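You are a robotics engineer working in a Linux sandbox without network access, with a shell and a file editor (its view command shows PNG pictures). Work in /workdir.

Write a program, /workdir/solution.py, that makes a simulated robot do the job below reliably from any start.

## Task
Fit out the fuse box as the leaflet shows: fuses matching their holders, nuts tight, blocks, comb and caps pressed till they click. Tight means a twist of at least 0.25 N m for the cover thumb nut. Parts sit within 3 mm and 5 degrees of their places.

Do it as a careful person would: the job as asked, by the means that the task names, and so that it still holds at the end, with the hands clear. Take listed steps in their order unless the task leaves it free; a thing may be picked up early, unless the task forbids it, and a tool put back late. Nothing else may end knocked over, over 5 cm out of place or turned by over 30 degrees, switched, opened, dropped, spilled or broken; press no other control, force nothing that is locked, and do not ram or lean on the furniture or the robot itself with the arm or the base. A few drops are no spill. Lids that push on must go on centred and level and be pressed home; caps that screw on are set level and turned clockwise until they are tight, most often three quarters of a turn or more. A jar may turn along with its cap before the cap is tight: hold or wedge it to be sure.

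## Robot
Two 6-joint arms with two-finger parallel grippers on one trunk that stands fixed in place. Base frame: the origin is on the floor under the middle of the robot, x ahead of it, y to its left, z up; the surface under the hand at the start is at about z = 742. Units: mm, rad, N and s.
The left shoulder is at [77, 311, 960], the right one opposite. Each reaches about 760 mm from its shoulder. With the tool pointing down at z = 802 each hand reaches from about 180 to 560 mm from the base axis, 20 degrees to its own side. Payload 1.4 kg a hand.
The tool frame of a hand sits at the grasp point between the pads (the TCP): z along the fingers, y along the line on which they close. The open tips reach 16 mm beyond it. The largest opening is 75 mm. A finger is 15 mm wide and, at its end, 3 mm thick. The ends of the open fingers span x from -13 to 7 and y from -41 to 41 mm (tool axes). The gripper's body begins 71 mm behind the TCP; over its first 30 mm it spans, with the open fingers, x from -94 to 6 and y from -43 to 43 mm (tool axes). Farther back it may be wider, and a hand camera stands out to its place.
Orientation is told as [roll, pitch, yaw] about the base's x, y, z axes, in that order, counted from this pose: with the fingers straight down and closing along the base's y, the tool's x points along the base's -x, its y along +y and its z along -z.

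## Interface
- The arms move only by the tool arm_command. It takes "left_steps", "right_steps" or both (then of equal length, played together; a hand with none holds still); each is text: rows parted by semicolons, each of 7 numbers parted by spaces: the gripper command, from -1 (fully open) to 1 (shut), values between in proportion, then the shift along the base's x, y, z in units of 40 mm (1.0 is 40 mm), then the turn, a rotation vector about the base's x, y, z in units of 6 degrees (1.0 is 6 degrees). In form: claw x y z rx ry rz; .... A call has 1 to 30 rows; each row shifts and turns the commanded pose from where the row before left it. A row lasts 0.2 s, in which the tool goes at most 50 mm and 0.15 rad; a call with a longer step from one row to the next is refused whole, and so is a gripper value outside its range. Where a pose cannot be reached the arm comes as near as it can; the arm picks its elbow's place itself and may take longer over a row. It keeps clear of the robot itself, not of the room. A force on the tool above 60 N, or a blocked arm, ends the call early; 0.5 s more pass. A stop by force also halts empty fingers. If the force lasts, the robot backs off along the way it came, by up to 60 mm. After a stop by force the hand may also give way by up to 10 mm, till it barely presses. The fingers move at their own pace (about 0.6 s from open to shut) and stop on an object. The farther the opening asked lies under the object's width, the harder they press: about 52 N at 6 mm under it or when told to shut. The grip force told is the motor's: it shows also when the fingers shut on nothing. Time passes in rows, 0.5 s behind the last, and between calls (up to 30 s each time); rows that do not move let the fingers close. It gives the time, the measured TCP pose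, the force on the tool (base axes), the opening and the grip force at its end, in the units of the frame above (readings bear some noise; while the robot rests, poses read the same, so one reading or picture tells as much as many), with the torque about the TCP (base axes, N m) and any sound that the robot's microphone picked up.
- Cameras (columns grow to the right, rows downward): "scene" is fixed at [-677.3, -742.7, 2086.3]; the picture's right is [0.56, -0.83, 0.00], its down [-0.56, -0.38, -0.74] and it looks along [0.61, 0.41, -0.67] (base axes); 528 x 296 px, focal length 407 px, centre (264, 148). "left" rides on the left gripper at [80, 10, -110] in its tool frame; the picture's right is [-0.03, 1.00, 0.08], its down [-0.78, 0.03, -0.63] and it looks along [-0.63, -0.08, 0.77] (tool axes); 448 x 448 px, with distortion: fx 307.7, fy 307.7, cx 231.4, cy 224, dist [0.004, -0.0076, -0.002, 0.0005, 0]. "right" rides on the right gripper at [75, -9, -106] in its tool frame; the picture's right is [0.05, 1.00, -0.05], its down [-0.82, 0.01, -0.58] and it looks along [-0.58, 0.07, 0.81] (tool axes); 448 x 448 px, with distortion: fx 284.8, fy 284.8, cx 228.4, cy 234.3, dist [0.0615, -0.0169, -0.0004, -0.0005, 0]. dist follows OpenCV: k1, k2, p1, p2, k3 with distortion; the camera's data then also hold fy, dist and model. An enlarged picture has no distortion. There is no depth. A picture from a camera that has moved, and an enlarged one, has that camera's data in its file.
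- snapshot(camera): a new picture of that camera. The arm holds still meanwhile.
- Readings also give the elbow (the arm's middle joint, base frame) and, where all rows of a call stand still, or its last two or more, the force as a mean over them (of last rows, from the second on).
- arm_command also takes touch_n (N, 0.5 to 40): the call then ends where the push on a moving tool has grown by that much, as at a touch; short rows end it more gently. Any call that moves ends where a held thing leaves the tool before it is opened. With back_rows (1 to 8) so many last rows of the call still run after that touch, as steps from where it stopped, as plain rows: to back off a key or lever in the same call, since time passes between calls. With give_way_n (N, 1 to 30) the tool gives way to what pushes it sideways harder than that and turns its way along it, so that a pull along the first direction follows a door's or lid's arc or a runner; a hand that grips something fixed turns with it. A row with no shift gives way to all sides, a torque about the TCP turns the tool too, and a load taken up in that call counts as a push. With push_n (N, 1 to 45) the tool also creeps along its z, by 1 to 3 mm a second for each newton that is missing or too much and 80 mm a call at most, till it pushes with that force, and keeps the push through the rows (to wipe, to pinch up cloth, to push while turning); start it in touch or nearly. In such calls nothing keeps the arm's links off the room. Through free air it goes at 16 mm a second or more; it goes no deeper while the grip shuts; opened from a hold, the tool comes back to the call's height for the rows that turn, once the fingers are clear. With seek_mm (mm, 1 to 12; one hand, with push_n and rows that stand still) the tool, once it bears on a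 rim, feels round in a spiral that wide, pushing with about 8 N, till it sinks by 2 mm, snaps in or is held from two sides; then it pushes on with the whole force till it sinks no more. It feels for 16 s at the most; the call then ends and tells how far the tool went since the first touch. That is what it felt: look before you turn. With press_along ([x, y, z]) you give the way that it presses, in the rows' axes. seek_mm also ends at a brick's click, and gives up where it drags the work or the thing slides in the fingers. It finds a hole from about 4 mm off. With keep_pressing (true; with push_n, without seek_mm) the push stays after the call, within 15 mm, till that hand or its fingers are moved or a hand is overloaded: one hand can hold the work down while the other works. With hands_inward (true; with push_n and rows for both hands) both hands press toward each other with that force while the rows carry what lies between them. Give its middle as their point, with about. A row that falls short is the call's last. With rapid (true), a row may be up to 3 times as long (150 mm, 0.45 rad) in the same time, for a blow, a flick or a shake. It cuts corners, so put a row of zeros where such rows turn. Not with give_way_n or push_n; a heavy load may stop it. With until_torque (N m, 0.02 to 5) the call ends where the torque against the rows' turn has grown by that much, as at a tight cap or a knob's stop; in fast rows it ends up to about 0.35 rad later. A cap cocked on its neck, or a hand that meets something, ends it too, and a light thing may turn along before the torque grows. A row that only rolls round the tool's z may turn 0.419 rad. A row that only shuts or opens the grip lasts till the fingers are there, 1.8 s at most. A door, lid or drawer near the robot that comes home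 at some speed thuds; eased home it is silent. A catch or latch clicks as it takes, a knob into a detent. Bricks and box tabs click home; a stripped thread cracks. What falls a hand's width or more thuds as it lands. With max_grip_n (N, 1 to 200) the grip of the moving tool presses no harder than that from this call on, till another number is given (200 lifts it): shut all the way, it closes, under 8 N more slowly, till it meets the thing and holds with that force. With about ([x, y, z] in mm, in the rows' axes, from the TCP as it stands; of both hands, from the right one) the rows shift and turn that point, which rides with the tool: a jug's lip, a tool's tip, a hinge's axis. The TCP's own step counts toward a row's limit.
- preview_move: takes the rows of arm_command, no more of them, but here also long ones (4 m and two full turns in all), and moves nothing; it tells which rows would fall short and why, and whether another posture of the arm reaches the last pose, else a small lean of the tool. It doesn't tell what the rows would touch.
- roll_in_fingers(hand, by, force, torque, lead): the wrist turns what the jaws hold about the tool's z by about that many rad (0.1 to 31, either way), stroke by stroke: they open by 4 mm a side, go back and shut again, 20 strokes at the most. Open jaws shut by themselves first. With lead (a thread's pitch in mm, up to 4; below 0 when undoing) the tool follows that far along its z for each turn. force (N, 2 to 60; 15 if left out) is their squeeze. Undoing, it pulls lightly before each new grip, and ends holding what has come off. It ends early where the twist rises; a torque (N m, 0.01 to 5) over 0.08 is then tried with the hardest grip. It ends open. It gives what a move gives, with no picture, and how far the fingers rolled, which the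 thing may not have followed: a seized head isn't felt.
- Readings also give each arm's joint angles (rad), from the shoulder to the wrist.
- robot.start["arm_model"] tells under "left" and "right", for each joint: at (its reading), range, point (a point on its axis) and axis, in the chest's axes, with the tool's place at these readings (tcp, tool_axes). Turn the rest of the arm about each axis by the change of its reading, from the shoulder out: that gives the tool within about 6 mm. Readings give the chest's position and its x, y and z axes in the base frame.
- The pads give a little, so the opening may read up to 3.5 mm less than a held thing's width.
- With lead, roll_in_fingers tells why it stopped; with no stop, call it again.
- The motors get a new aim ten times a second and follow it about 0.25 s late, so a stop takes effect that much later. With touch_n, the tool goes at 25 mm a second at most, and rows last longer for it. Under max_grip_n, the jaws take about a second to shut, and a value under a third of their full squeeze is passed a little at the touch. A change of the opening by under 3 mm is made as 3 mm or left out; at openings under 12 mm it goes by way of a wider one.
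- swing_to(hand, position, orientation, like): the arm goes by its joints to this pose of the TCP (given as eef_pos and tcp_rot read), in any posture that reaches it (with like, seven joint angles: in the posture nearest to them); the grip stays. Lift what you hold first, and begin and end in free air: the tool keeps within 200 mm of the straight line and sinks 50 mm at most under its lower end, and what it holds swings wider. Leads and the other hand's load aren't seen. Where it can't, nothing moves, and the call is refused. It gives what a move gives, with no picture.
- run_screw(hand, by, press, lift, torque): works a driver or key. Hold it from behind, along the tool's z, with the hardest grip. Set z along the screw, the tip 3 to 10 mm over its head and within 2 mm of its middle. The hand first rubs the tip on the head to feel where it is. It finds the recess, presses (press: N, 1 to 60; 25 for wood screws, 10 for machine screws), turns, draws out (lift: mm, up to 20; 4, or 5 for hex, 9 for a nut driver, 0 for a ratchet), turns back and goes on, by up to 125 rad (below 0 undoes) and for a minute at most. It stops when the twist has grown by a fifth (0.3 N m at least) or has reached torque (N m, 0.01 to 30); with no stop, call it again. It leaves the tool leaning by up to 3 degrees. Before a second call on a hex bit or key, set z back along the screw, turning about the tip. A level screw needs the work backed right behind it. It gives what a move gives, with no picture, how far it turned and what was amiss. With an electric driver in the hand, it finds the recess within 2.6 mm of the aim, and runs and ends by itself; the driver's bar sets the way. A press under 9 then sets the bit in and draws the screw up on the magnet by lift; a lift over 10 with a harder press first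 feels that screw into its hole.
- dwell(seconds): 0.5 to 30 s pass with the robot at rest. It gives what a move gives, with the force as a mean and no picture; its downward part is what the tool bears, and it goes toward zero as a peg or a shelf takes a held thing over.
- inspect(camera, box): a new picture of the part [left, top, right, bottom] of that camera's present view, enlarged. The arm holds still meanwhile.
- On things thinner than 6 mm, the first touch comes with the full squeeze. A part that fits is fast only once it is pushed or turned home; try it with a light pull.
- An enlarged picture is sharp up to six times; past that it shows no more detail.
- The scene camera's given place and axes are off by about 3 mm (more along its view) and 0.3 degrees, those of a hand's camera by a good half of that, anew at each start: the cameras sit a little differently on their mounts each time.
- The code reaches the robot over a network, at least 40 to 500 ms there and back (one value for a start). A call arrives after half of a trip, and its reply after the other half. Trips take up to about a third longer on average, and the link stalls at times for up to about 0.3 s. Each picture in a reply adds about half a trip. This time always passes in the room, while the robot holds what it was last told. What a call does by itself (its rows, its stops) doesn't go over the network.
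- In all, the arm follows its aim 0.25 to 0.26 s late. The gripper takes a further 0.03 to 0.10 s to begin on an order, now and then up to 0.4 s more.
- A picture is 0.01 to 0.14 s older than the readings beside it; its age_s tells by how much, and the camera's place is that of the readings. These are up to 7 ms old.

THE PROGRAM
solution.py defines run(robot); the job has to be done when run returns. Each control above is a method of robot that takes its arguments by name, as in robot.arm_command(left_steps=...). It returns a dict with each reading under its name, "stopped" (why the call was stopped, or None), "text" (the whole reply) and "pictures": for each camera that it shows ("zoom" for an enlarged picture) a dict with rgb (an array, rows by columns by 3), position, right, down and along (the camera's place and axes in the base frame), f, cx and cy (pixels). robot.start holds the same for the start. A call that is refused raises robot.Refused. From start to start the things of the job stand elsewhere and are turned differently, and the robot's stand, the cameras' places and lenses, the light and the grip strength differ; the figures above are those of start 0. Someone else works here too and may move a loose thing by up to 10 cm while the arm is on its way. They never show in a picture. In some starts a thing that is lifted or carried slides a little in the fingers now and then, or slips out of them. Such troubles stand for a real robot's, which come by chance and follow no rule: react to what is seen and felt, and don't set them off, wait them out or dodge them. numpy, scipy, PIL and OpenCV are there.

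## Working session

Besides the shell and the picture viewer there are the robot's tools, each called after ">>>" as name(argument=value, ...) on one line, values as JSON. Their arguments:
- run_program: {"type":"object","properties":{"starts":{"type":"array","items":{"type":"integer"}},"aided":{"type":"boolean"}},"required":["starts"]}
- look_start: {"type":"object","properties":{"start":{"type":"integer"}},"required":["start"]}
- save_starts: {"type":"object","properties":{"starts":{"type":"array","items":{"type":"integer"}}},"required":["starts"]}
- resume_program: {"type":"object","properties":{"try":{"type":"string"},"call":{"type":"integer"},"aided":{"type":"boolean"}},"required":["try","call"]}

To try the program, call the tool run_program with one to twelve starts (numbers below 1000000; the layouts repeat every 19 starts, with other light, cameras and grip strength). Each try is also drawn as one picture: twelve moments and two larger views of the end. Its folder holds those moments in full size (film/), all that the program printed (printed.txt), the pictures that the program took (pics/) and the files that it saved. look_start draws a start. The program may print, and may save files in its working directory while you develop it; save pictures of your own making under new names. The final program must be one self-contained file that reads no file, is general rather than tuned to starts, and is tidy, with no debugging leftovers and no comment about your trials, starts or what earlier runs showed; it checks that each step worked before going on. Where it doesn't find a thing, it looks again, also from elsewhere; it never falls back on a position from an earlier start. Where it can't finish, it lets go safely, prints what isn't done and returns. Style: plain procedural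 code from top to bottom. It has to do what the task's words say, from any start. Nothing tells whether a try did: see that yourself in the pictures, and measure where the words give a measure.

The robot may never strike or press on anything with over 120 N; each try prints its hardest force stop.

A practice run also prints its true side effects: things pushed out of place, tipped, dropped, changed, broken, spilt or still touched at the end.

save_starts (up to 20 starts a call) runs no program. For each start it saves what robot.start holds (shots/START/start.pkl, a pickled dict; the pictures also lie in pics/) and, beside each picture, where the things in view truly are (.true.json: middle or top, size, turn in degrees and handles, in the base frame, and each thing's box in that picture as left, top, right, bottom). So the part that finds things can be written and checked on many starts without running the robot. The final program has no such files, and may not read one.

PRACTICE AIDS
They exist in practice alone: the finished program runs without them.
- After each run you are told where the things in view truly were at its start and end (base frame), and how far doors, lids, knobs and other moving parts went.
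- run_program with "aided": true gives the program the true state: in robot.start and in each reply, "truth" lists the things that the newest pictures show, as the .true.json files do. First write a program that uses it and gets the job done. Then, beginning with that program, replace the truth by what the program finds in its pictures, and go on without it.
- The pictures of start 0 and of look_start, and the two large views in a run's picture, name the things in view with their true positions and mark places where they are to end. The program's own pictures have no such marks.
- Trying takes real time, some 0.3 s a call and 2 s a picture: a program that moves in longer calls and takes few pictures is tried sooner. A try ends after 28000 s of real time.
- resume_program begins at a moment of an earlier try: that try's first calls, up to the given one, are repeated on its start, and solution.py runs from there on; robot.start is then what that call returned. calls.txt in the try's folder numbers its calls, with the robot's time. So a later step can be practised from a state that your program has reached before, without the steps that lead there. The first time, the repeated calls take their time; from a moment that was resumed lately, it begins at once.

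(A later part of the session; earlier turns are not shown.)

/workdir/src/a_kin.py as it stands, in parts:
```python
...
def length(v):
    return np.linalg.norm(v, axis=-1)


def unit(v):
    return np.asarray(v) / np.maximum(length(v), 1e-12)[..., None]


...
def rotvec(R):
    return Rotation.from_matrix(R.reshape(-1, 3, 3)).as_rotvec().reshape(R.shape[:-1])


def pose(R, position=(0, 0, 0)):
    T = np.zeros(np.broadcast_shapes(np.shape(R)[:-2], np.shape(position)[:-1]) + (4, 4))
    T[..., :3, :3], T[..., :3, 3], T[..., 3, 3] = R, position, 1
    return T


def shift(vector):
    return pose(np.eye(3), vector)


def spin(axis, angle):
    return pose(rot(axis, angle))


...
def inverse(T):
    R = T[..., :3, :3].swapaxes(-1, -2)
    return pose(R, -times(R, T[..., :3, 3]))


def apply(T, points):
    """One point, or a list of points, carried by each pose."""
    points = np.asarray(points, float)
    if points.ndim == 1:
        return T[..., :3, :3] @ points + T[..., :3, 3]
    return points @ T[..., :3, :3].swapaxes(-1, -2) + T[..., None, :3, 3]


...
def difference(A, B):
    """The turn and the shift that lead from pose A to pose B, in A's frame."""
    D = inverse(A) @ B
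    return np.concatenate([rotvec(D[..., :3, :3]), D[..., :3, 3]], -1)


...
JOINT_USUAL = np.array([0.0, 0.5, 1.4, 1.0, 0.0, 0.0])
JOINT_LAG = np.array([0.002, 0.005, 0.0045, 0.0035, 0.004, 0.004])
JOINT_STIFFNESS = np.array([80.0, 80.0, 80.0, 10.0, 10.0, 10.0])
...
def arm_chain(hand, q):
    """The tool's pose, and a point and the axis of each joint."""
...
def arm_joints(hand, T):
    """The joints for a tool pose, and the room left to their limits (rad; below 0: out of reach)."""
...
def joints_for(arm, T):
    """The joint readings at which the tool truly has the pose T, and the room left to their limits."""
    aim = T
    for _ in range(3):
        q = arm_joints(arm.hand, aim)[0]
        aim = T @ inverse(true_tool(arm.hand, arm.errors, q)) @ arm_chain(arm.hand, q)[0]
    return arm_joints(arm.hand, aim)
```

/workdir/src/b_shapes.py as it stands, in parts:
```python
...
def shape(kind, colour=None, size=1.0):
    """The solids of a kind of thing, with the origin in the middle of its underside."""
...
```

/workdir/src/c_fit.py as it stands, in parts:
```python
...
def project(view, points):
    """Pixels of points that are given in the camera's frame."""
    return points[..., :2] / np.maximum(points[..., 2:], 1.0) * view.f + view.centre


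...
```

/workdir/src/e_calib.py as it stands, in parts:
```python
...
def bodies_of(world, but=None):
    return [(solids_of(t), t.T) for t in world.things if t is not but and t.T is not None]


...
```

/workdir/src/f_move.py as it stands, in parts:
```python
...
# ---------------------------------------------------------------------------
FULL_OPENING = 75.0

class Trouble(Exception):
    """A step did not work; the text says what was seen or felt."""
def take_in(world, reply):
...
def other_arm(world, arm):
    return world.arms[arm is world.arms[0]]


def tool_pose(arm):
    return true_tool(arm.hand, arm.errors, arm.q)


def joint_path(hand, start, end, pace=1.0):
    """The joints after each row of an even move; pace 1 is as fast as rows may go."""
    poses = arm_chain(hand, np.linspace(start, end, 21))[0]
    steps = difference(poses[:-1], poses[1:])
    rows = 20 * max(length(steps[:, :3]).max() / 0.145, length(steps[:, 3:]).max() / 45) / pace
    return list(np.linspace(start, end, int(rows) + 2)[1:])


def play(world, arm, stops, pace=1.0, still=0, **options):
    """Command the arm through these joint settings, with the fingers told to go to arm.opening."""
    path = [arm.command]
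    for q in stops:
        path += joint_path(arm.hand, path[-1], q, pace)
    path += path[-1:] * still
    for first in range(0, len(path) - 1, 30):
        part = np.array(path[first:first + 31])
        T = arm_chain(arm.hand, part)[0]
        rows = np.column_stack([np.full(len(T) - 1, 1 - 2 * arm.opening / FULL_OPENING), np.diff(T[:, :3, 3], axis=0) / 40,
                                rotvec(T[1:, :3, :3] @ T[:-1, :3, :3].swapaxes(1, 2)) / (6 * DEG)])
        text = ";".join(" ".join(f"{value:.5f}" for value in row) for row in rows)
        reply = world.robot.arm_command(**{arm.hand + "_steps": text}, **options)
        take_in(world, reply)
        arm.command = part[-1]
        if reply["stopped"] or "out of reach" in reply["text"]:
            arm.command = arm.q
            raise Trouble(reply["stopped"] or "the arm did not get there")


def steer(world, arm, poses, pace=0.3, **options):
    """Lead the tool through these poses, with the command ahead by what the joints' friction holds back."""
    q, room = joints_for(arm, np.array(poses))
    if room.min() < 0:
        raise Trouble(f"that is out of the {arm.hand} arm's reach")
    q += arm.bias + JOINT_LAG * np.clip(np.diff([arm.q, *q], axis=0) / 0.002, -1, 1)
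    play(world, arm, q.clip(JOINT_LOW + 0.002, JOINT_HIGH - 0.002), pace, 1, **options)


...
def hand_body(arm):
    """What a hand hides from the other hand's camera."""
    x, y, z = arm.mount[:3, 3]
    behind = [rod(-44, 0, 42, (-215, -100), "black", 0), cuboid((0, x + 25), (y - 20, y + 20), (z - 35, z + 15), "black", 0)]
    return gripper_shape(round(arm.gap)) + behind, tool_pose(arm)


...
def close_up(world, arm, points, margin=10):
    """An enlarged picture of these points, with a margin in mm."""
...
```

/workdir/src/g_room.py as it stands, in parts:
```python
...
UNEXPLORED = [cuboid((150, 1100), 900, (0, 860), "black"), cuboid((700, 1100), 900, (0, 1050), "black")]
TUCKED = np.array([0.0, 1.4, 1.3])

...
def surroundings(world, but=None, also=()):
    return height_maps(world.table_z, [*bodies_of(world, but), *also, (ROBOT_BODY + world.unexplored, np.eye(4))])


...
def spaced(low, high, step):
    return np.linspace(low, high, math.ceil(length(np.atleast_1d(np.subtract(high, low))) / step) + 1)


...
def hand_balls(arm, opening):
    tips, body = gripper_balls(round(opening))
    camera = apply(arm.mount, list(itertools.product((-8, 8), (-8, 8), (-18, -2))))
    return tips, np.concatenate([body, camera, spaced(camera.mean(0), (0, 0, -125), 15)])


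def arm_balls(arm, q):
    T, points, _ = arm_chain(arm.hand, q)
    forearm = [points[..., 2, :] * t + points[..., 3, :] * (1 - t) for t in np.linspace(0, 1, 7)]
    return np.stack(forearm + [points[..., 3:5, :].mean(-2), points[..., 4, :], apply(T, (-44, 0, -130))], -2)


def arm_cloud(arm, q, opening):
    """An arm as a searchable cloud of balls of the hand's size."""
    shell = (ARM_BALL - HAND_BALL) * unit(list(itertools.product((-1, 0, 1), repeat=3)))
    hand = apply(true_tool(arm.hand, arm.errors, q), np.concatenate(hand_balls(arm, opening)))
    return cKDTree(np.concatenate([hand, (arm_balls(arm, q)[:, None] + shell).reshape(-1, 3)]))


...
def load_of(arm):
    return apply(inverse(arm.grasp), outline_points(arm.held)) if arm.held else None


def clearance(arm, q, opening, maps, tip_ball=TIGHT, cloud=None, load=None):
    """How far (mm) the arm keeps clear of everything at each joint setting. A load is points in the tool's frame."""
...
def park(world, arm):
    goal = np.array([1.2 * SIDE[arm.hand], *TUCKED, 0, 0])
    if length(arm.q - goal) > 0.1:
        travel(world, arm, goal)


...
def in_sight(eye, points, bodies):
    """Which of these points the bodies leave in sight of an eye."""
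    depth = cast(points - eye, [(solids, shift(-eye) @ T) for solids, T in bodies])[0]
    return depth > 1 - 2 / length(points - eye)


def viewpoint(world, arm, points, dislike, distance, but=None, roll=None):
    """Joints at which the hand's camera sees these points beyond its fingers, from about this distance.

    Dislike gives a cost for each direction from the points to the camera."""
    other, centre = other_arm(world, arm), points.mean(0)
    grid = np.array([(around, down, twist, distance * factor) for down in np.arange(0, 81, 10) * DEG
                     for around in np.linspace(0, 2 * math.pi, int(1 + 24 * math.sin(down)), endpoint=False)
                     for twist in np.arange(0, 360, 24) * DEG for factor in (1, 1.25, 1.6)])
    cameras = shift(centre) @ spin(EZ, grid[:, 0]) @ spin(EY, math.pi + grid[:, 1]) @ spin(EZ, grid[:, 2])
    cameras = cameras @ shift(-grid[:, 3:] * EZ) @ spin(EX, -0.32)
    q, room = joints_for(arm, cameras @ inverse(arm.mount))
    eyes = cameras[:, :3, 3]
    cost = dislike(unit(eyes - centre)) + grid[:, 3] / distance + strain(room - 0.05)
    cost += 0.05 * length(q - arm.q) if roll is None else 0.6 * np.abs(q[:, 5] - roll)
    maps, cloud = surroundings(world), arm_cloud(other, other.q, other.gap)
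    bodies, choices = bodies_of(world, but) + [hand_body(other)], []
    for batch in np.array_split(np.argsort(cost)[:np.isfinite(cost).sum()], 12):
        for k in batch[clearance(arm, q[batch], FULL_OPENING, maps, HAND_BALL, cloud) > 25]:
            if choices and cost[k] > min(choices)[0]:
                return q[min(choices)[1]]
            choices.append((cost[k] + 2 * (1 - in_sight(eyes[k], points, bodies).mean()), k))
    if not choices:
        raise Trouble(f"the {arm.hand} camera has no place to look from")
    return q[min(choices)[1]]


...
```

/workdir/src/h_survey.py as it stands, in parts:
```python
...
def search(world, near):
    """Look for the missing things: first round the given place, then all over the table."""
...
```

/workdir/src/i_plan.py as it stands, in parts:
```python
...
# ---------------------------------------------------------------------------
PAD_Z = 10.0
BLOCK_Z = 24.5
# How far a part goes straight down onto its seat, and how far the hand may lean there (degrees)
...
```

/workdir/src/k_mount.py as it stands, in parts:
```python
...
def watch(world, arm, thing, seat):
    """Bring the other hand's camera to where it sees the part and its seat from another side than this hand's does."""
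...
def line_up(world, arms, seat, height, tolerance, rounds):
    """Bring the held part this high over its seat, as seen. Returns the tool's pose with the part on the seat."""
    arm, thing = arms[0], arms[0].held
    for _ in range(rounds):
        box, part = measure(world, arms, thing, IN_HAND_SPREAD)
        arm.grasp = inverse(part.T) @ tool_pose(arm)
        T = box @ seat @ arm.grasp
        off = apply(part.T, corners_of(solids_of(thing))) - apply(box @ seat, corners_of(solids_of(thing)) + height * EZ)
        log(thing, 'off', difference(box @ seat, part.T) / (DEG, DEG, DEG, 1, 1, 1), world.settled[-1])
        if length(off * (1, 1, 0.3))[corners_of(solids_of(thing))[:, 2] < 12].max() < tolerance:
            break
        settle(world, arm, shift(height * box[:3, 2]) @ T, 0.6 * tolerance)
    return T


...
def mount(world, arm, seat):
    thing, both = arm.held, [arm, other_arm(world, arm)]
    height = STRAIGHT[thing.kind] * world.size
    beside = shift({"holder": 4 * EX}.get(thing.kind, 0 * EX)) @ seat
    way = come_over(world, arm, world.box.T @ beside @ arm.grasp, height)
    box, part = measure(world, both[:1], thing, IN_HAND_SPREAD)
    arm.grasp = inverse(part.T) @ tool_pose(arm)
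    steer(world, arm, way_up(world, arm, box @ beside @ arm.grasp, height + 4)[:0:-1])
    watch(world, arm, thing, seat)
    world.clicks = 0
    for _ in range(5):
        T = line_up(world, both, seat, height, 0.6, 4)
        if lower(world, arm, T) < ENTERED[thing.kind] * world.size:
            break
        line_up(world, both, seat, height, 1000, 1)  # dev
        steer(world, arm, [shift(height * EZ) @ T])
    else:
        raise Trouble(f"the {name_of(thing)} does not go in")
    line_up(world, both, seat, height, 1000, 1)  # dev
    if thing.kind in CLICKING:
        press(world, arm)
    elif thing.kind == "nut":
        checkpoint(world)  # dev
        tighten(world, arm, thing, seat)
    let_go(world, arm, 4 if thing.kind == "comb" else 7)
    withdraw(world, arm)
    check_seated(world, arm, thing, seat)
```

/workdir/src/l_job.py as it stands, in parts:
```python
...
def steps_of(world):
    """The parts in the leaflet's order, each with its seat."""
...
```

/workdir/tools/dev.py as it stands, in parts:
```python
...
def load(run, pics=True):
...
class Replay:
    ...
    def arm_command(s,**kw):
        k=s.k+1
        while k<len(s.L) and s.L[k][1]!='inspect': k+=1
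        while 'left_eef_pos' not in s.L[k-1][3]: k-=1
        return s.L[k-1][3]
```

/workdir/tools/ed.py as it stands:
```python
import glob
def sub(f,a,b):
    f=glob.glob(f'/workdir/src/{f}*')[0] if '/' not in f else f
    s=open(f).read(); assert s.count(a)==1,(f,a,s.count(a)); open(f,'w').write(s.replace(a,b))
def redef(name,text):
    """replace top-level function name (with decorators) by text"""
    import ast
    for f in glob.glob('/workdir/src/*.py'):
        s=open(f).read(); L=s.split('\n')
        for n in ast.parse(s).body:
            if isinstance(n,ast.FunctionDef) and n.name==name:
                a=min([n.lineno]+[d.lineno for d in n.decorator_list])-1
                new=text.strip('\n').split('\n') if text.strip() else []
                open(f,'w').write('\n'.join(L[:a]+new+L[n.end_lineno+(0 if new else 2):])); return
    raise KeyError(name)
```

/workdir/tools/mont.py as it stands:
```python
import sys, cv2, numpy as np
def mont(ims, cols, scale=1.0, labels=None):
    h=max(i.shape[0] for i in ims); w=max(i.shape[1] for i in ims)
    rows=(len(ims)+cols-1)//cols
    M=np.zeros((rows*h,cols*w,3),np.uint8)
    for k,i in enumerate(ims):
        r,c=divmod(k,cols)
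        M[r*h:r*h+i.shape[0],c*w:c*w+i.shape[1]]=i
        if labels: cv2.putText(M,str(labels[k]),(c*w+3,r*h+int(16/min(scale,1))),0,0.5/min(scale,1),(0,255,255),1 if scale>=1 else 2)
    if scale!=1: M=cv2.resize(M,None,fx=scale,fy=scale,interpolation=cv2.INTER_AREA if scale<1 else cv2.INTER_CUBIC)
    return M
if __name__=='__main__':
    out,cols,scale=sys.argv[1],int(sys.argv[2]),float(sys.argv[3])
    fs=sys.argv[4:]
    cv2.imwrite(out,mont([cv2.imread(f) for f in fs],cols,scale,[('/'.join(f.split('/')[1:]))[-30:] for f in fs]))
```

>>> resume_program(try="021_start192", call=278)

```text
start 192: the program ran to its end; ended at 467 s after 66 calls; force stops 0; side effects: none; picture: runs/022_start192/film.png
truly, at the start (base frame, mm): blue cartridge fuse middle [466.0, 400.0, 754.0], turned -46.0 degrees; red cartridge fuse middle [444.0, 588.0, 754.0], turned -2.0 degrees; yellow cartridge fuse middle [289.0, 185.0, 754.0], turned 39.0 degrees; fuse box cover middle [530.0, -152.0, 758.0], turned -79.0 degrees; blue fuse holder middle [413.0, 466.0, 762.0], turned -77.0 degrees; fuse cap middle [631.0, 232.0, 746.0], turned 128.0 degrees; red fuse holder middle [442.0, 316.0, 762.0], turned -53.0 degrees; green fuse holder middle [576.0, 547.0, 746.0], turned -81.0 degrees; fuse cap middle [366.0, -207.0, 746.0], turned -3.0 degrees; yellow fuse holder middle [308.0, 539.0, 746.0], turned -58.0 degrees; fuse cap middle [497.0, -313.0, 746.0], turned 67.0 degrees; isolator block middle [283.0, 373.0, 753.0], turned 78.0 degrees; busbar comb middle [692.0, 450.0, 740.0], turned -3.0 degrees; cover thumb nut middle [376.0, -78.0, 742.0], turned 99.0 degrees; cover thumb nut middle [663.0, -104.0, 742.0], turned 52.0 degrees; fuse rack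 middle [564.0, 395.0, 745.0], turned -86.0 degrees
truly, at the end (base frame, mm): blue cartridge fuse middle [466.0, 400.0, 754.0], turned -46.0 degrees; red cartridge fuse middle [444.0, 588.0, 754.0], turned -2.0 degrees; yellow cartridge fuse middle [289.0, 185.0, 754.0], turned 39.0 degrees; fuse box cover middle [530.0, -152.0, 758.0], turned -79.0 degrees; blue fuse holder middle [413.0, 466.0, 762.0], turned -77.0 degrees; fuse cap middle [631.0, 232.0, 746.0], turned 128.0 degrees; red fuse holder middle [442.0, 316.0, 762.0], turned -53.0 degrees; green fuse holder middle [576.0, 547.0, 746.0], turned -81.0 degrees; yellow fuse holder middle [308.0, 539.0, 746.0], turned -58.0 degrees; isolator block middle [509.0, 165.0, 792.0], turned -87.0 degrees; busbar comb middle [692.0, 450.0, 740.0], turned -3.0 degrees; cover thumb nut middle [376.0, -78.0, 742.0], turned 99.0 degrees; cover thumb nut middle [663.0, -104.0, 742.0], turned 52.0 degrees; fuse box base middle [511.0, 121.0, 780.0], turned -86.0 degrees; fuse rack middle [564.0, 395.0, 745.0], turned -86.0 degrees; fuse box leaflet middle [823.0, 173.0, 864.0], turned -91.0 degrees
1
```

```bash
cd /workdir && cat runs/022*/log.txt | cut -c1-170
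```

```text
285  still mean [0.5 2.2 -3.6 4.9 9.9 -2.5 0.2 0.5 -5.3] sd [0.0 0.0 0.0 0.0 0.0 0.0 0.0 0.0 0.0] 
293  tiny mean [0.5 2.2 -3.6 4.9 9.9 -2.5 0.2 0.5 -5.3] sd [0.0 0.0 0.0 0.0 0.0 0.0 0.0 0.0 0.0] 
301  tiny+4 still mean [0.5 2.2 -3.6 4.9 9.9 -2.5 0.2 0.5 -5.3] sd [0.0 0.0 0.0 0.0 0.0 0.0 0.0 0.0 0.0] 
309  from above mean [1.7 1.3 -1.0 3.7 6.4 -6.5 0.6 0.0 -1.7] sd [0.2 0.2 0.5 0.5 2.3 2.8 2.7 0.5 1.3] 
317  from below mean [0.0 1.2 -3.3 2.8 4.5 5.6 -6.2 -0.6 0.9] sd [0.5 0.2 0.8 0.4 0.7 2.3 1.6 1.0 0.5] 
325  from +q mean [-0.3 2.4 -4.8 4.4 8.9 3.4 -1.4 1.7 4.1] sd [0.7 0.3 0.8 1.1 2.1 4.8 3.2 1.3 2.8] 
333  from -q mean [1.2 -1.4 1.4 -1.0 -0.6 -3.0 -3.4 -4.1 -2.0] sd [0.9 0.4 0.7 1.1 1.5 3.6 3.2 1.3 2.7] 
336  swing mean [-0.9 -1.2 1.3 -1.2 -4.4 2.6 0.3 -4.9 -1.3] sd [0.0 0.0 0.0 0.0 0.0 0.0 0.0 0.0 0.0] 
344  tiny mean [-0.9 -1.2 1.3 -1.2 -4.4 2.6 0.3 -4.9 -1.3] sd [0.0 0.0 0.0 0.0 0.0 0.0 0.0 0.0 0.0] 
```

```bash
cd /workdir && cat > tools/x1.py <<'E'
a=w.arms[0]; park(w,w.arms[1]); T=shift((-20,0,30))@tool_pose(a); q0=joints_for(a,T)[0]; play(w,a,[q0],.3,2)
def raw(t,**kw): take_in(w,w.robot.arm_command(left_steps=t,**kw))
g=1-2*a.opening/75
for step,rows,n in ((.3,1,16),(.6,1,12),(.6,4,12),(1.2,1,7)):
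    for s in (-1,1):
        P=[tool_pose(a)[:3,3]]
        for k in range(n): raw(';'.join([f'{g} {s*step/40/rows} {s*step/40/rows} 0 0 0 0']*rows)); P.append(tool_pose(a)[:3,3])
        D=np.round(10*s*np.diff(P,axis=0)).astype(int); log(None,step,rows,*[c+' '+' '.join(map(str,d)) for c,d in zip('xy',D.T)])
E
```

```text
(no output)
```

>>> resume_program(try="021_start192", call=278)

```text
start 192: the program ran to its end; ended at 460 s after 96 calls; force stops 0; side effects: none; picture: runs/023_start192/film.png
truly, at the start (base frame, mm): blue cartridge fuse middle [466.0, 400.0, 754.0], turned -46.0 degrees; red cartridge fuse middle [444.0, 588.0, 754.0], turned -2.0 degrees; yellow cartridge fuse middle [289.0, 185.0, 754.0], turned 39.0 degrees; fuse box cover middle [530.0, -152.0, 758.0], turned -79.0 degrees; blue fuse holder middle [413.0, 466.0, 762.0], turned -77.0 degrees; fuse cap middle [631.0, 232.0, 746.0], turned 128.0 degrees; red fuse holder middle [442.0, 316.0, 762.0], turned -53.0 degrees; green fuse holder middle [576.0, 547.0, 746.0], turned -81.0 degrees; fuse cap middle [366.0, -207.0, 746.0], turned -3.0 degrees; yellow fuse holder middle [308.0, 539.0, 746.0], turned -58.0 degrees; fuse cap middle [497.0, -313.0, 746.0], turned 67.0 degrees; isolator block middle [283.0, 373.0, 753.0], turned 78.0 degrees; busbar comb middle [692.0, 450.0, 740.0], turned -3.0 degrees; cover thumb nut middle [376.0, -78.0, 742.0], turned 99.0 degrees; cover thumb nut middle [663.0, -104.0, 742.0], turned 52.0 degrees; fuse rack middle [564.0, 395.0, 745.0], turned -86.0 degrees
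truly, at the end (base frame, mm): blue cartridge fuse middle [466.0, 400.0, 754.0], turned -46.0 degrees; fuse box cover middle [530.0, -152.0, 758.0], turned -79.0 degrees; blue fuse holder middle [413.0, 466.0, 762.0], turned -77.0 degrees; fuse cap middle [631.0, 232.0, 746.0], turned 128.0 degrees; red fuse holder middle [442.0, 316.0, 762.0], turned -53.0 degrees; green fuse holder middle [576.0, 547.0, 746.0], turned -81.0 degrees; yellow fuse holder middle [308.0, 539.0, 746.0], turned -58.0 degrees; isolator block middle [509.0, 165.0, 792.0], turned -87.0 degrees; busbar comb middle [692.0, 450.0, 740.0], turned -3.0 degrees; cover thumb nut middle [376.0, -78.0, 742.0], turned 99.0 degrees; cover thumb nut middle [663.0, -104.0, 742.0], turned 52.0 degrees; fuse box base middle [511.0, 121.0, 780.0], turned -86.0 degrees; fuse rack middle [564.0, 395.0, 745.0], turned -86.0 degrees; fuse box leaflet middle [823.0, 173.0, 864.0], turned -91.0 degrees
1
```

```bash
cd /workdir && cat runs/023*/log.txt | cut -c1-170
```

```text
296  .30 1 x 0 11 18 5 0 3 0 10 0 7 2 0 1 0 7 0 y 0 9 3 0 0 9 0 8 -1 -2 8 0 7 0 8 -1 
312  .30 1 x 1 0 1 0 1 0 4 -3 14 0 -1 5 0 4 0 7 y -4 1 4 1 2 0 14 -9 2 1 -1 3 0 -1 0 7 
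324  .60 1 x 1 0 4 1 0 17 9 0 8 7 2 15 y 4 1 9 3 0 -3 5 0 9 9 10 8 
336  .60 1 x 1 0 6 2 4 8 5 19 2 8 7 3 y 5 -1 6 5 -2 6 10 3 11 -2 9 11 
348  .60 4 x 1 4 0 3 5 0 8 0 3 0 10 2 y 2 1 -1 9 2 0 5 -1 6 0 3 7 
360  .60 4 x 0 3 2 0 0 0 0 12 2 9 8 0 y 1 5 3 2 0 9 0 -3 7 -6 14 0 
367  1.2 1 x 1 7 9 10 12 14 15 y 3 7 10 9 2 15 18 
374  1.2 1 x 1 1 16 16 13 11 14 y 4 7 7 3 13 9 22 
```

```bash
cd /workdir && cat > tools/x1.py <<'E'
a=w.arms[0]; park(w,w.arms[1]); T=shift((-20,0,30))@tool_pose(a); q0=joints_for(a,T)[0]; play(w,a,[q0],.3,2)
rng=np.random.default_rng(0); G=rng.uniform(-1.5,1.5,(14,3))
def cart(gain,gz,power=1):
    def f(P):
        e=P[:3,3]-tool_pose(a)[:3,3]; e=np.sign(e)*np.abs(e)**power
        play(w,a,[arm_joints('left',shift(e*(gain,gain,gz))@arm_chain('left',a.command)[0])[0]],.3)
    return f
def jnt(gain): return lambda P:play(w,a,[a.command+gain*(joints_for(a,P)[0]-a.q)],.3)
for tag,f in (('c.7',cart(.7,.4)),('c1.1',cart(1.1,.4)),('csqrt',cart(1,.3,.5)),('j.8',jnt(.8))):
    N=[]
    for g in G:
        P=shift(g)@T
        for k in range(12):
            e=P[:3,3]-tool_pose(a)[:3,3]
            if length(e*(1,1,.25))<.45: break
            f(P)
        N.append(k)
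    log(None,tag,*N,float(np.mean(N)))
E
```

```text
(no output)
```

>>> resume_program(try="021_start192", call=278)

```text
start 192: the program ran to its end; ended at 662 s after 362 calls; force stops 0; side effects: none; picture: runs/024_start192/film.png
truly, at the start (base frame, mm): blue cartridge fuse middle [466.0, 400.0, 754.0], turned -46.0 degrees; red cartridge fuse middle [444.0, 588.0, 754.0], turned -2.0 degrees; yellow cartridge fuse middle [289.0, 185.0, 754.0], turned 39.0 degrees; fuse box cover middle [530.0, -152.0, 758.0], turned -79.0 degrees; blue fuse holder middle [413.0, 466.0, 762.0], turned -77.0 degrees; fuse cap middle [631.0, 232.0, 746.0], turned 128.0 degrees; red fuse holder middle [442.0, 316.0, 762.0], turned -53.0 degrees; green fuse holder middle [576.0, 547.0, 746.0], turned -81.0 degrees; fuse cap middle [366.0, -207.0, 746.0], turned -3.0 degrees; yellow fuse holder middle [308.0, 539.0, 746.0], turned -58.0 degrees; fuse cap middle [497.0, -313.0, 746.0], turned 67.0 degrees; isolator block middle [283.0, 373.0, 753.0], turned 78.0 degrees; busbar comb middle [692.0, 450.0, 740.0], turned -3.0 degrees; cover thumb nut middle [376.0, -78.0, 742.0], turned 99.0 degrees; cover thumb nut middle [663.0, -104.0, 742.0], turned 52.0 degrees; fuse rack middle [564.0, 395.0, 745.0], turned -86.0 degrees
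truly, at the end (base frame, mm): blue cartridge fuse middle [466.0, 400.0, 754.0], turned -46.0 degrees; fuse box cover middle [530.0, -152.0, 758.0], turned -79.0 degrees; blue fuse holder middle [413.0, 466.0, 762.0], turned -77.0 degrees; fuse cap middle [631.0, 232.0, 746.0], turned 128.0 degrees; red fuse holder middle [442.0, 316.0, 762.0], turned -53.0 degrees; green fuse holder middle [576.0, 547.0, 746.0], turned -81.0 degrees; yellow fuse holder middle [308.0, 539.0, 746.0], turned -58.0 degrees; isolator block middle [509.0, 165.0, 792.0], turned -87.0 degrees; busbar comb middle [692.0, 450.0, 740.0], turned -3.0 degrees; cover thumb nut middle [376.0, -78.0, 742.0], turned 99.0 degrees; cover thumb nut middle [663.0, -104.0, 742.0], turned 52.0 degrees; fuse box base middle [511.0, 121.0, 780.0], turned -86.0 degrees; fuse rack middle [564.0, 395.0, 745.0], turned -86.0 degrees; fuse box leaflet middle [823.0, 173.0, 864.0], turned -91.0 degrees
2
```

```bash
cd /workdir && cat runs/024*/log.txt | cut -c1-170; cat > /tmp/t.py <<'E'
import sys; sys.path[:0]=['/workdir/tools']
from sv import *
import lib
w=pickle.load(open('runs/021_start192/ck278.pkl','rb')); L=load('runs/021_start192',False); take_in(w,[e for e in L if e[1]=='arm_command'][-1][3])
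t,seat=steps_of(w)[1]; t.T=shift(25*EZ)@w.box.T@seat
def tr(world,arm,goal):
    o=other_arm(w,arm); maps=surroundings(w); cl=arm_cloud(o,o.q,o.gap); print(arm.q,goal,arm_chain(arm.hand,goal)[0][:3,3])
    g2=goal.copy(); g2[1:4]=TUCKED
    for P in (np.linspace(arm.q,goal,15),np.linspace(arm.q,g2,15),np.linspace(g2,goal,15)): print(clearance(arm,P,75,maps,HAND_BALL).round(),clearance(arm,P,75,maps,HAND_BALL,cl).round())
lib.travel=tr; watch(w,w.arms[0],t,seat)
E
python /tmp/t.py
```

```text
373  c.7 3 11 3 11 10 8 11 5 2 6 7 2 6 5 6.4 
494  c1.1 9 11 11 11 7 11 11 11 5 9 2 10 4 4 8.3 
582  csqrt 6 11 7 1 11 6 6 11 1 7 3 2 6 9 6.2 
640  j.8 4 8 3 3 4 3 7 3 3 11 2 0 3 3 4.1 
[-1.2   0.    1.41  1.29 -0.   -0.  ] [ 1.18  0.89  1.42  0.3  -0.82  0.99] [389.19 111.35 855.48]
[100. 100. 100. 100. 100. 100. 100. 100. 100. 100. 100.  89.  61.  63.  57.] [100. 100. 100. 100. 100. 100. 100. 100. 100. 100. 100.   4. -18. -20.  26.]
[100. 100. 100. 100. 100. 100. 100. 100. 100. 100. 100. 100. 100. 100. 100.] [100. 100. 100. 100. 100. 100. 100. 100. 100. 100. 100. 100. 100. 100. 100.]
[100. 100. 100. 100. 100. 100. 100. 100. 100. 100. 100. 100. 100.  84.  57.] [100. 100. 100. 100. 100.  13.  -8. -18. -17.  -6.   6.  12.  17.  25.  26.]
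```

```bash
cd /workdir && cat > /tmp/e.py <<'E'
import sys; sys.path[:0]=['/workdir/tools']
from ed import *
sub('a_','[0.002, 0.005, 0.0045, 0.0035, 0.004, 0.004]','[0.0024, 0.0047, 0.004, 0.0022, 0.003, 0.003]')
redef('settle','''
def settle(world, arm, T, tolerance, tries=6, point=PAD_Z * EZ):
    """Bring the tool to T in free air, till this point of it is no more than the tolerance off sideways."""
    goal = joints_for(arm, T)[0]
    for k in range(tries):
        off = apply(tool_pose(arm), point) - apply(T, point)
        if length(off * (1, 1, 0.4)) < tolerance and length(difference(tool_pose(arm), T)[:3]) < 0.02:
            break
        if np.abs(goal - arm.q).max() > 0.02:
            steer(world, arm, [T])
        else:
            play(world, arm, [arm.command + 0.8 * (goal - arm.q)], 0.3)
        lead = arm.command - arm.q
        arm.bias = np.clip(arm.bias, lead - 1.4 * JOINT_LAG, lead + 1.4 * JOINT_LAG)
    world.settled.append((k, round(float(length(off * (1, 1, 0.4))), 1)))  # dev
''')
sub('f_','''    play(world, arm, q.clip(JOINT_LOW + 0.002, JOINT_HIGH - 0.002), pace, 1, **options)''','''    play(world, arm, q, pace, **options)''')
sub('f_','''path += joint_path(arm.hand, path[-1], q, pace)''','''path += joint_path(arm.hand, path[-1], np.clip(q, JOINT_LOW + 0.005, JOINT_HIGH - 0.005), pace)''')
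sub('i_','PAD_Z = 10.0\n','')
sub('f_','FULL_OPENING = 75.0','FULL_OPENING, PAD_Z = 75.0, 10.0')
redef('travel','''
def way_to(arm, goal, maps, cloud):
    """The stops of a short and clear way to a joint setting, with the arm drawn up and in as far as needed; or None."""
    load = load_of(arm)

    def drawn_in(q, share):
        return np.concatenate([q[:1], FOLDED if share > 1 else q[1:4] + share * (TUCKED - q[1:4]), q[4:]])

    def narrowest(stops):
        path = np.concatenate([spaced(a, b, 0.03) for a, b in zip([arm.q] + stops, stops)])
        room = clearance(arm, path, max(arm.gap, arm.opening), maps, HAND_BALL, cloud, load)
        return (room - np.linspace(min(room[0] - 3, 20), min(room[-1] - 3, 20), len(room))).min()

    ways = []
    for shares in sorted(itertools.product((0, 0.2, 0.5, 1, 2), repeat=2), key=sum):
        stops = [drawn_in(q, share) for q, share in zip((arm.q, goal), shares) if share] + [goal]
        ways.append((narrowest(stops), stops))
        if ways[-1][0] >= 0:
            break
    room, stops = max(ways, key=lambda way: way[0])
    return stops if room > -12 else None


def travel(world, arm, goal):
    stops = way_to(arm, goal, surroundings(world, arm.held), arm_cloud(other_arm(world, arm)))
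    if stops is None:
        raise Trouble(f"the {arm.hand} arm has no clear way")
    arm.bias = 0.0
    play(world, arm, stops, 0.7 if arm.held else 1.0, 2)
''')
redef('arm_cloud','''
def arm_cloud(arm):
    """An arm as a searchable cloud of balls of the hand's size."""
    shell = (ARM_BALL - HAND_BALL) * unit(list(itertools.product((-1, 0, 1), repeat=3)))
    hand = apply(tool_pose(arm), np.concatenate(hand_balls(arm, arm.gap)))
    return cKDTree(np.concatenate([hand, (arm_balls(arm, arm.q)[:, None] + shell).reshape(-1, 3)]))
''')
sub('g_','TUCKED = np.array([0.0, 1.4, 1.3])','TUCKED, FOLDED = np.array([[0.0, 1.4, 1.3], [-0.7, 2.0, 1.4]])')
sub('g_','''    maps, cloud = surroundings(world), arm_cloud(other, other.q, other.gap)
    bodies, choices = bodies_of(world, but) + [hand_body(other)], []
    for batch in np.array_split(np.argsort(cost)[:np.isfinite(cost).sum()], 12):
        for k in batch[clearance(arm, q[batch], FULL_OPENING, maps, HAND_BALL, cloud) > 25]:
            if choices and cost[k] > min(choices)[0]:
                return q[min(choices)[1]]
            choices.append((cost[k] + 2 * (1 - in_sight(eyes[k], points, bodies).mean()), k))
    if not choices:
        raise Trouble(f"the {arm.hand} camera has no place to look from")
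    return q[min(choices)[1]]
''','''    maps, cloud, bodies = surroundings(world), arm_cloud(other), bodies_of(world, but) + [hand_body(other)]
    least, best = np.inf, None
    for batch in np.array_split(np.argsort(cost), 40):
        if cost[batch[0]] < least:
            for k in batch[clearance(arm, q[batch], FULL_OPENING, maps, HAND_BALL, cloud) > 25]:
                total = cost[k] + (cost[k] < least and 2 * (1 - in_sight(eyes[k], points, bodies).mean()))
                if total < least and way_to(arm, q[k], maps, cloud):
                    least, best = total, q[k]
    if best is None:
        raise Trouble(f"the {arm.hand} camera has no place to look from")
    return best
''')
sub('k_','''settle(world, arm, shift(height * box[:3, 2]) @ T, 0.6 * tolerance)''','''settle(world, arm, shift(height * box[:3, 2]) @ T, 0.7 * tolerance, 10, inverse(arm.grasp)[:3, 3])''')
sub('k_','''T = line_up(world, both, seat, height, 0.6, 4)''','''T = line_up(world, both, seat, height, 0.65 if thing.kind in ROUND else 1.1, 3)''')
E
python /tmp/e.py; echo "021_start192/ck278.pkl" > ck.txt
cat > tools/lg.sh <<'E'
#!/bin/bash
# lg.sh RUN FROM TO [regex]
cat /workdir/runs/$1*/log.txt | awk -v a=${2:-0} -v b=${3:-99999} '($1+0>=a && $1+0<=b) || ($1+0==0 && b==99999)' | grep -E "${4:-.}" | grep -v '^    ' | cut -c1-150
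E
chmod +x tools/lg.sh
```

```text
(no output)
```

>>> resume_program(try="021_start192", call=278)

```text
start 192: the program ran to its end; ended at 396 s after 14 calls; force stops 0; side effects: fusebox holder blue is still touched; picture: runs/025_start192/film.png
truly, at the start (base frame, mm): blue cartridge fuse middle [466.0, 400.0, 754.0], turned -46.0 degrees; red cartridge fuse middle [444.0, 588.0, 754.0], turned -2.0 degrees; yellow cartridge fuse middle [289.0, 185.0, 754.0], turned 39.0 degrees; fuse box cover middle [530.0, -152.0, 758.0], turned -79.0 degrees; blue fuse holder middle [413.0, 466.0, 762.0], turned -77.0 degrees; fuse cap middle [631.0, 232.0, 746.0], turned 128.0 degrees; red fuse holder middle [442.0, 316.0, 762.0], turned -53.0 degrees; green fuse holder middle [576.0, 547.0, 746.0], turned -81.0 degrees; fuse cap middle [366.0, -207.0, 746.0], turned -3.0 degrees; yellow fuse holder middle [308.0, 539.0, 746.0], turned -58.0 degrees; fuse cap middle [497.0, -313.0, 746.0], turned 67.0 degrees; isolator block middle [283.0, 373.0, 753.0], turned 78.0 degrees; busbar comb middle [692.0, 450.0, 740.0], turned -3.0 degrees; cover thumb nut middle [376.0, -78.0, 742.0], turned 99.0 degrees; cover thumb nut middle [663.0, -104.0, 742.0], turned 52.0 degrees; fuse rack middle [564.0, 395.0, 745.0], turned -86.0 degrees
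truly, at the end (base frame, mm): blue cartridge fuse middle [466.0, 400.0, 754.0], turned -46.0 degrees; fuse box cover middle [530.0, -152.0, 758.0], turned -79.0 degrees; blue fuse holder middle [511.0, 130.0, 814.0], turned -87.0 degrees; fuse cap middle [631.0, 232.0, 746.0], turned 128.0 degrees; red fuse holder middle [442.0, 316.0, 762.0], turned -53.0 degrees; fuse cap middle [644.0, 2.0, 746.0], turned -54.0 degrees; green fuse holder middle [576.0, 547.0, 746.0], turned -81.0 degrees; yellow fuse holder middle [308.0, 539.0, 746.0], turned -58.0 degrees; isolator block middle [509.0, 165.0, 792.0], turned -87.0 degrees; busbar comb middle [692.0, 450.0, 740.0], turned -3.0 degrees; cover thumb nut middle [663.0, -104.0, 742.0], turned 52.0 degrees; fuse box base middle [511.0, 121.0, 780.0], turned -86.0 degrees; fuse rack middle [564.0, 395.0, 745.0], turned -86.0 degrees; fuse box leaflet middle [823.0, 173.0, 864.0], turned -91.0 degrees
292 Trouble('the arm did not get there')
2
```

```bash
cd /workdir && tools/lg.sh 025 0 99999 'LEG|SEAT|>>|lower|Trou|Error|File|offer'
```

```text
278 bhold LEG left .21 seat .00 
292  >> right hand out of reach, approached as far as the arm can: row 30 (row 30: the arm would meet the other arm; short by 36.0 mm and 0.087 rad) 
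  File "solution.py", line 12, in run
  File "/workdir/src/l_job.py", line 49, in do_job
  File "/workdir/src/l_job.py", line 39, in deliver
  File "/workdir/src/k_mount.py", line 125, in mount
  File "/workdir/src/k_mount.py", line 36, in watch
  File "/workdir/src/g_room.py", line 130, in travel
  File "/workdir/src/f_move.py", line 57, in play
lib.Trouble: the arm did not get there
```

```bash
cd /workdir && cat > tools/x1.py <<'E'
import re
a,b=w.arms; park(w,b); rng=np.random.default_rng(0); out=[]
def balls(m,q):
    T=arm_chain(m.hand,q)[0]; t,h=hand_balls(m,m.gap); return [(apply(T,t),0),(apply(T,h),11),(arm_balls(m,q),45)]
def dist(q): return np.array([[cKDTree(A).query(B)[0].min()-r-s for B,s in balls(b,q)] for A,r in balls(a,a.q)])
def rnd(c,s,h):
    while 1:
        T=pose(rot(EZ,rng.uniform(0,6.3))@rot(EY,rng.uniform(0,1.2))@rot(EZ,rng.uniform(0,6.3))@TOOL_DOWN,np.add(c,rng.normal(0,1,3)*s)); q,r=arm_joints(h,T)
        if r>.15: return q
for rep in range(5):
    a.opening=b.opening=(25,75)[rep%2]; play(w,b,[np.array([-.3,0,1.4,1.3,0,0])],1,3); play(w,a,[rnd((380,30,960),10,'left')],1,3); n=0
    while n<28:
        g=rnd(tool_pose(a)[:3,3]+(0,0,20*(n%2)),(15,70)[n%2],'right'); P=np.linspace(b.command,g,120); D=np.array([dist(q).min() for q in P[::3]]).repeat(3)
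        if D.min()>10 and n%2 or D.min()>30: continue
        n+=1; i=(D<70).argmax(); j=(D<-25).argmax() or 119
        Q=np.concatenate([np.linspace(P[0],P[i],5),np.linspace(P[i],P[j],27)[1:]]); T=arm_chain('right',Q)[0]
        rows=np.column_stack([np.full(30,1-2*b.opening/75),np.diff(T[:,:3,3],axis=0)/40,rotvec(T[1:,:3,:3]@T[:-1,:3,:3].swapaxes(1,2))/(6*DEG)])
        t=w.robot.preview_move(right_steps=';'.join(' '.join(f'{v:.5f}' for v in r) for r in rows))['text']
        out.append((t,a.q,Q,np.array([dist(q) for q in Q])))
pickle.dump(out,open('/workdir/v/prev.pkl','wb'))
E
echo "021_start192/ck278.pkl x1.py" > ck.txt
```

```text
(no output)
```

>>> resume_program(try="021_start192", call=278)

```text
start 192: the program ran to its end; ended at 426 s after 152 calls; force stops 0; side effects: none; picture: runs/026_start192/film.png
truly, at the start (base frame, mm): blue cartridge fuse middle [466.0, 400.0, 754.0], turned -46.0 degrees; red cartridge fuse middle [444.0, 588.0, 754.0], turned -2.0 degrees; yellow cartridge fuse middle [289.0, 185.0, 754.0], turned 39.0 degrees; fuse box cover middle [530.0, -152.0, 758.0], turned -79.0 degrees; blue fuse holder middle [413.0, 466.0, 762.0], turned -77.0 degrees; fuse cap middle [631.0, 232.0, 746.0], turned 128.0 degrees; red fuse holder middle [442.0, 316.0, 762.0], turned -53.0 degrees; green fuse holder middle [576.0, 547.0, 746.0], turned -81.0 degrees; fuse cap middle [366.0, -207.0, 746.0], turned -3.0 degrees; yellow fuse holder middle [308.0, 539.0, 746.0], turned -58.0 degrees; fuse cap middle [497.0, -313.0, 746.0], turned 67.0 degrees; isolator block middle [283.0, 373.0, 753.0], turned 78.0 degrees; busbar comb middle [692.0, 450.0, 740.0], turned -3.0 degrees; cover thumb nut middle [376.0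, -78.0, 742.0], turned 99.0 degrees; cover thumb nut middle [663.0, -104.0, 742.0], turned 52.0 degrees; fuse rack middle [564.0, 395.0, 745.0], turned -86.0 degrees
truly, at the end (base frame, mm): blue cartridge fuse middle [466.0, 400.0, 754.0], turned -46.0 degrees; fuse box cover middle [530.0, -152.0, 758.0], turned -79.0 degrees; blue fuse holder middle [413.0, 466.0, 762.0], turned -77.0 degrees; fuse cap middle [631.0, 232.0, 746.0], turned 128.0 degrees; red fuse holder middle [442.0, 316.0, 762.0], turned -53.0 degrees; green fuse holder middle [576.0, 547.0, 746.0], turned -81.0 degrees; yellow fuse holder middle [308.0, 539.0, 746.0], turned -58.0 degrees; fuse cap middle [497.0, -313.0, 746.0], turned 67.0 degrees; isolator block middle [509.0, 165.0, 792.0], turned -87.0 degrees; busbar comb middle [692.0, 450.0, 740.0], turned -3.0 degrees; cover thumb nut middle [376.0, -78.0, 742.0], turned 99.0 degrees; cover thumb nut middle [663.0, -104.0, 742.0], turned 52.0 degrees; fuse box base middle [511.0, 121.0, 780.0], turned -86.0 degrees
14
```

```bash
cd /workdir && cat > /tmp/t.py <<'E'
import sys; sys.path[:0]=['/workdir/tools']
from sv import *
out=pickle.load(open('v/prev.pkl','rb'))
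for o in out[:3]: print(o[0][:450]); print()
E
python /tmp/t.py
```

```text
right hand would fall short: row 12, 13, 14, 15, 16, 17, 18, 19, 20, 21, 22, 23, 24, 25, 26, 27, 28, 29, 30 (row 12: the arm would meet the other arm; short by 5.0 mm and 0.017 rad; no clear posture reaches the last pose from here; it does with the tool turned by [-0.175, 0.192, 0.0] rad about the base axes)

right hand would fall short: row 9, 10, 11, 12, 13, 14, 15, 16, 17, 18, 19, 20, 21, 22, 23, 24, 25, 26, 27, 28, 29, 30 (row 9: the arm would meet the other arm; short by 8.0 mm and 0.017 rad; another posture of the arm reaches the last pose)

right hand would fall short: row 10, 11, 12, 13, 14, 15, 16, 17, 18, 19, 20, 21, 22, 23, 24, 25, 26, 27, 28, 29, 30 (row 10: the arm would meet the other arm; short by 6.0 mm and 0.017 rad; no clear posture reaches the last pose from here; it does with the tool turned by [0.105, 0.227, -0.052] rad about the base axes)
```

```bash
cd /workdir && cat > /tmp/t.py <<'E'
import sys,re; sys.path[:0]=['/workdir/tools']
from sv import *
out=pickle.load(open('v/prev.pkl','rb')); S=[]; free=[]; edge=[]
for t,qa,Q,D in out:
    m=re.search(r'\(row (\d+): the arm would meet the other arm',t)
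    if m: k=int(m[1]); S+=[(qa,Q[k],1),(qa,Q[k-1],0)]; free.append(D[:k]); edge.append(D[k])
    elif 'fall short' not in t: free.append(D); S+=[(qa,q,0) for q in Q[10::5]]
print(len(edge),len(free)); print(np.concatenate(free).min(0).round()); E=np.array(edge).reshape(-1,9); print(np.sort(E.min(1)).round()[::4],E.min(1).max())
pickle.dump(S,open('v/prevS.pkl','wb'))
E
python /tmp/t.py
```

```text
79 140
[[  0. -11.   5.]
 [-11. -21. -29.]
 [ -9. -29. -18.]]
[-31. -26. -24. -22. -20. -18. -17. -15. -12.  -8.  -5.  -0.   3.   6.  12.  16.  22.  31.  34.  43.] 52.51856646290938
```

```bash
cd /workdir && cat > /tmp/t.py <<'E'
import sys,re; sys.path[:0]=['/workdir/tools']
from sv import *
from scipy.optimize import least_squares
w=pickle.load(open('runs/021_start192/ck278.pkl','rb')); a,b=w.arms
S=pickle.load(open('v/prevS.pkl','rb')); y=np.array([s[2] for s in S]); QA=np.array([s[0] for s in S]); QB=np.array([s[1] for s in S])
CH=[arm_chain(m.hand,q) for m,q in ((a,QA),(b,QB))]
def seg(A,B,n): return [A*(1-t)+B*t for t in np.linspace(0,1,n)]
def model(x):
    o=[]
    for m,(T,P,_) in zip((a,b),CH):
        C=seg(P[:,1],P[:,2],6)+seg(P[:,2],P[:,3],9)+seg(P[:,3],P[:,4],3)+seg(P[:,4],apply(T,(x[4],0,x[5])),6)+[apply(T,m.mount[:3,3]+(x[7],0,x[8])),apply(T,(x[10],0,x[11]))]
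        o.append((np.stack(C,1),np.array([x[0]]*6+[x[1]]*9+[x[2]]*3+[x[3]]*6+[x[6],x[9]])))
    return (length(o[0][0][:,:,None]-o[1][0][:,None])-o[0][1][:,None]-o[1][1]).min((1,2))
def res(x): d=model(x); return np.append(np.where(y,np.maximum(d,0),np.minimum(d,0)),.01*(x-x0))
x0=np.array([45,45,45,45,-30,-70,25,0,0,30,-10,-40.]); rng=np.random.default_rng(0)
R=sorted((least_squares(res,x0+rng.normal(0,15,12),loss='soft_l1',max_nfev=60) for _ in range(12)),key=lambda r:r.cost)
for r in R[:3]: print(round(r.cost),r.x.round(),np.sort(r.fun)[[0,3,10,-10,-4,-1]].round())
E
python /tmp/t.py
```

```text
858 [  12.   50.   36.   63.  -59. -167.  -17.   34.   16.   28.  -86.  -79.] [-39. -25. -10.  23.  34.  67.]
958 [  35.   49.   46.   61.  -66. -127.  -33.   87.   12.    8.   27.  -41.] [-34. -27. -10.  26.  43.  60.]
970 [  45.   48.   45.   62.  -70. -135.  -33.   90.   50.   14.   21.  -50.] [-33. -21. -14.  25.  30.  55.]
```

```bash
cd /workdir && cat > /tmp/t.py <<'E'
import sys,re; sys.path[:0]=['/workdir/tools']
from sv import *
w=pickle.load(open('runs/021_start192/ck278.pkl','rb')); a,b=w.arms
out=pickle.load(open('v/prev.pkl','rb'))
for n,(t,qa,Q,D) in enumerate(out):
    m=re.search(r'\(row (\d+): the arm would meet the other arm; short by ([\d.]+)',t)
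    if m and D[int(m[1])].min()>12:
        k=int(m[1]); B=[]
        for arm,q in ((a,qa),(b,Q[k])):
            T=arm_chain(arm.hand,q)[0]; tp,h=hand_balls(arm,(25,75)[n//28%2]); B.append((T,[apply(T,tp),apply(T,h),arm_balls(arm,q)]))
        i,j=np.unravel_index(D[k].argmin(),(3,3)); d=length(B[0][1][i][:,None]-B[1][1][j]); u,v=np.unravel_index(d.argmin(),d.shape); pa,pb=B[0][1][i][u],B[1][1][j][v]
        ra,rb=(0,11,45)[i],(0,11,45)[j]; mid=(pa+pb)/2+unit(pb-pa)*(ra-rb)/2
        print(n,k,m[2],round(D[k].min()),i,j,u if i==2 else '',v if j==2 else '',apply(inverse(B[0][0]),mid).astype(int),apply(inverse(B[1][0]),mid).astype(int))
E
python /tmp/t.py; ls runs/026*/film | head -20
```

```text
0 12 5.0 31 2 1 7  [ -60   53 -205] [ 125   10 -120]
1 9 8.0 31 2 1 7  [ -42   61 -193] [ 130   -2 -129]
2 10 6.0 43 2 1 8  [ -77   57 -164] [ 103   17 -151]
4 17 5.0 14 1 1   [ 10  50 -71] [ 15  35 -36]
10 11 4.0 36 2 1 7  [ -61   55 -208] [ 118   19 -123]
11 11 3.0 34 2 1 7  [ -61   54 -205] [ 123   14 -124]
13 15 7.0 20 2 2 0 7 [ -28   57 -243] [ -86   19 -209]
15 14 3.0 25 2 2 0 7 [ -28   61 -234] [ -72   58 -193]
19 18 5.0 17 2 1 8  [ -82   32 -185] [  95   14 -132]
20 15 7.0 24 2 2 0 8 [ -23   61 -231] [ -67   51 -171]
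21 13 3.0 29 2 2 0 7 [ -31   61 -240] [ -67   13 -232]
22 18 4.0 14 2 2 0 7 [ -18   57 -239] [ -52   28 -223]
23 12 7.0 34 2 1 8  [ -65   58 -168] [ 127    5 -107]
24 15 7.0 22 2 2 0 8 [   1   59 -235] [  -2   29 -189]
25 11 4.0 43 2 1 7  [ -57   62 -201] [  0  58 -32]
26 11 5.0 40 2 1 8  [ -67   59 -180] [ 125   15 -108]
63 17 7.0 12 2 1 0  [ -31  -73 -228] [ -87   53 -101]
95 16 3.0 16 1 1   [  -2  -54 -103] [-74  64 -29]
96 11 6.0 34 1 1   [ 16 -75 -75] [-110   43  -49]
98 12 3.0 19 1 1   [  89  -19 -102] [ 103    8 -142]
100 8 6.0 40 2 2 8 8 [ -19  -59 -172] [ -92   29 -197]
110 9 5.0 53 1 1   [ 23 -82 -75] [-124   32 -103]
111 18 6.0 14 2 1 9  [ -12  -40 -141] [-97  44 -42]
00_360s.png
01_360s.png
02_380s.png
03_380s.png
04_380s.png
05_401s.png
06_401s.png
07_422s.png
08_422s.png
09_422s.png
10_426s.png
11_426s.png
```

```bash
cd /workdir && cat > tools/x1.py <<'E'
a,b=w.arms; park(w,b); ims=[]
for yaw,op in ((0,75),(90,75),(-90,5),(45,5)):
    a.opening=op; T=pose(rot(EZ,yaw*DEG)@TOOL_DOWN,(400,230,900)); play(w,a,[joints_for(a,T)[0]],1,4)
    if not ims:
        c=np.array([400,230,1030.]); best=None
        for roll in range(0,360,15):
            C=pose(rot(EZ,90*DEG)@rot(EY,92*DEG)@rot(EZ,roll*DEG),c)@shift(-380*EZ)@spin(EX,-.3); q,room=joints_for(b,C@inverse(b.mount))
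            if best is None or room>best[0]: best=room,q
        play(w,b,[best[1]],1,3)
    v=close_up(w,b,[c],170); im=bgr(v); t,h=hand_balls(a,op); T=tool_pose(a)
    for P,r in ((apply(T,h),11),(arm_balls(a,a.q),45)):
        P=apply(inverse(v.camera),P); m=np.zeros(im.shape[:2],np.uint8)
        for u,z in zip(project(v,P),P[:,2]): cv2.circle(m,tuple(u.round().astype(int)),int(r*v.f/z),1,-1)
        cv2.drawContours(im,cv2.findContours(m,cv2.RETR_EXTERNAL,cv2.CHAIN_APPROX_NONE)[0],-1,(0,255,0),1)
    ims.append(im)
cv2.imwrite('/workdir/v/m.png',(255*(mont(ims,4,.85)/255)**.6).astype(np.uint8))
E
```

```text
(no output)
```

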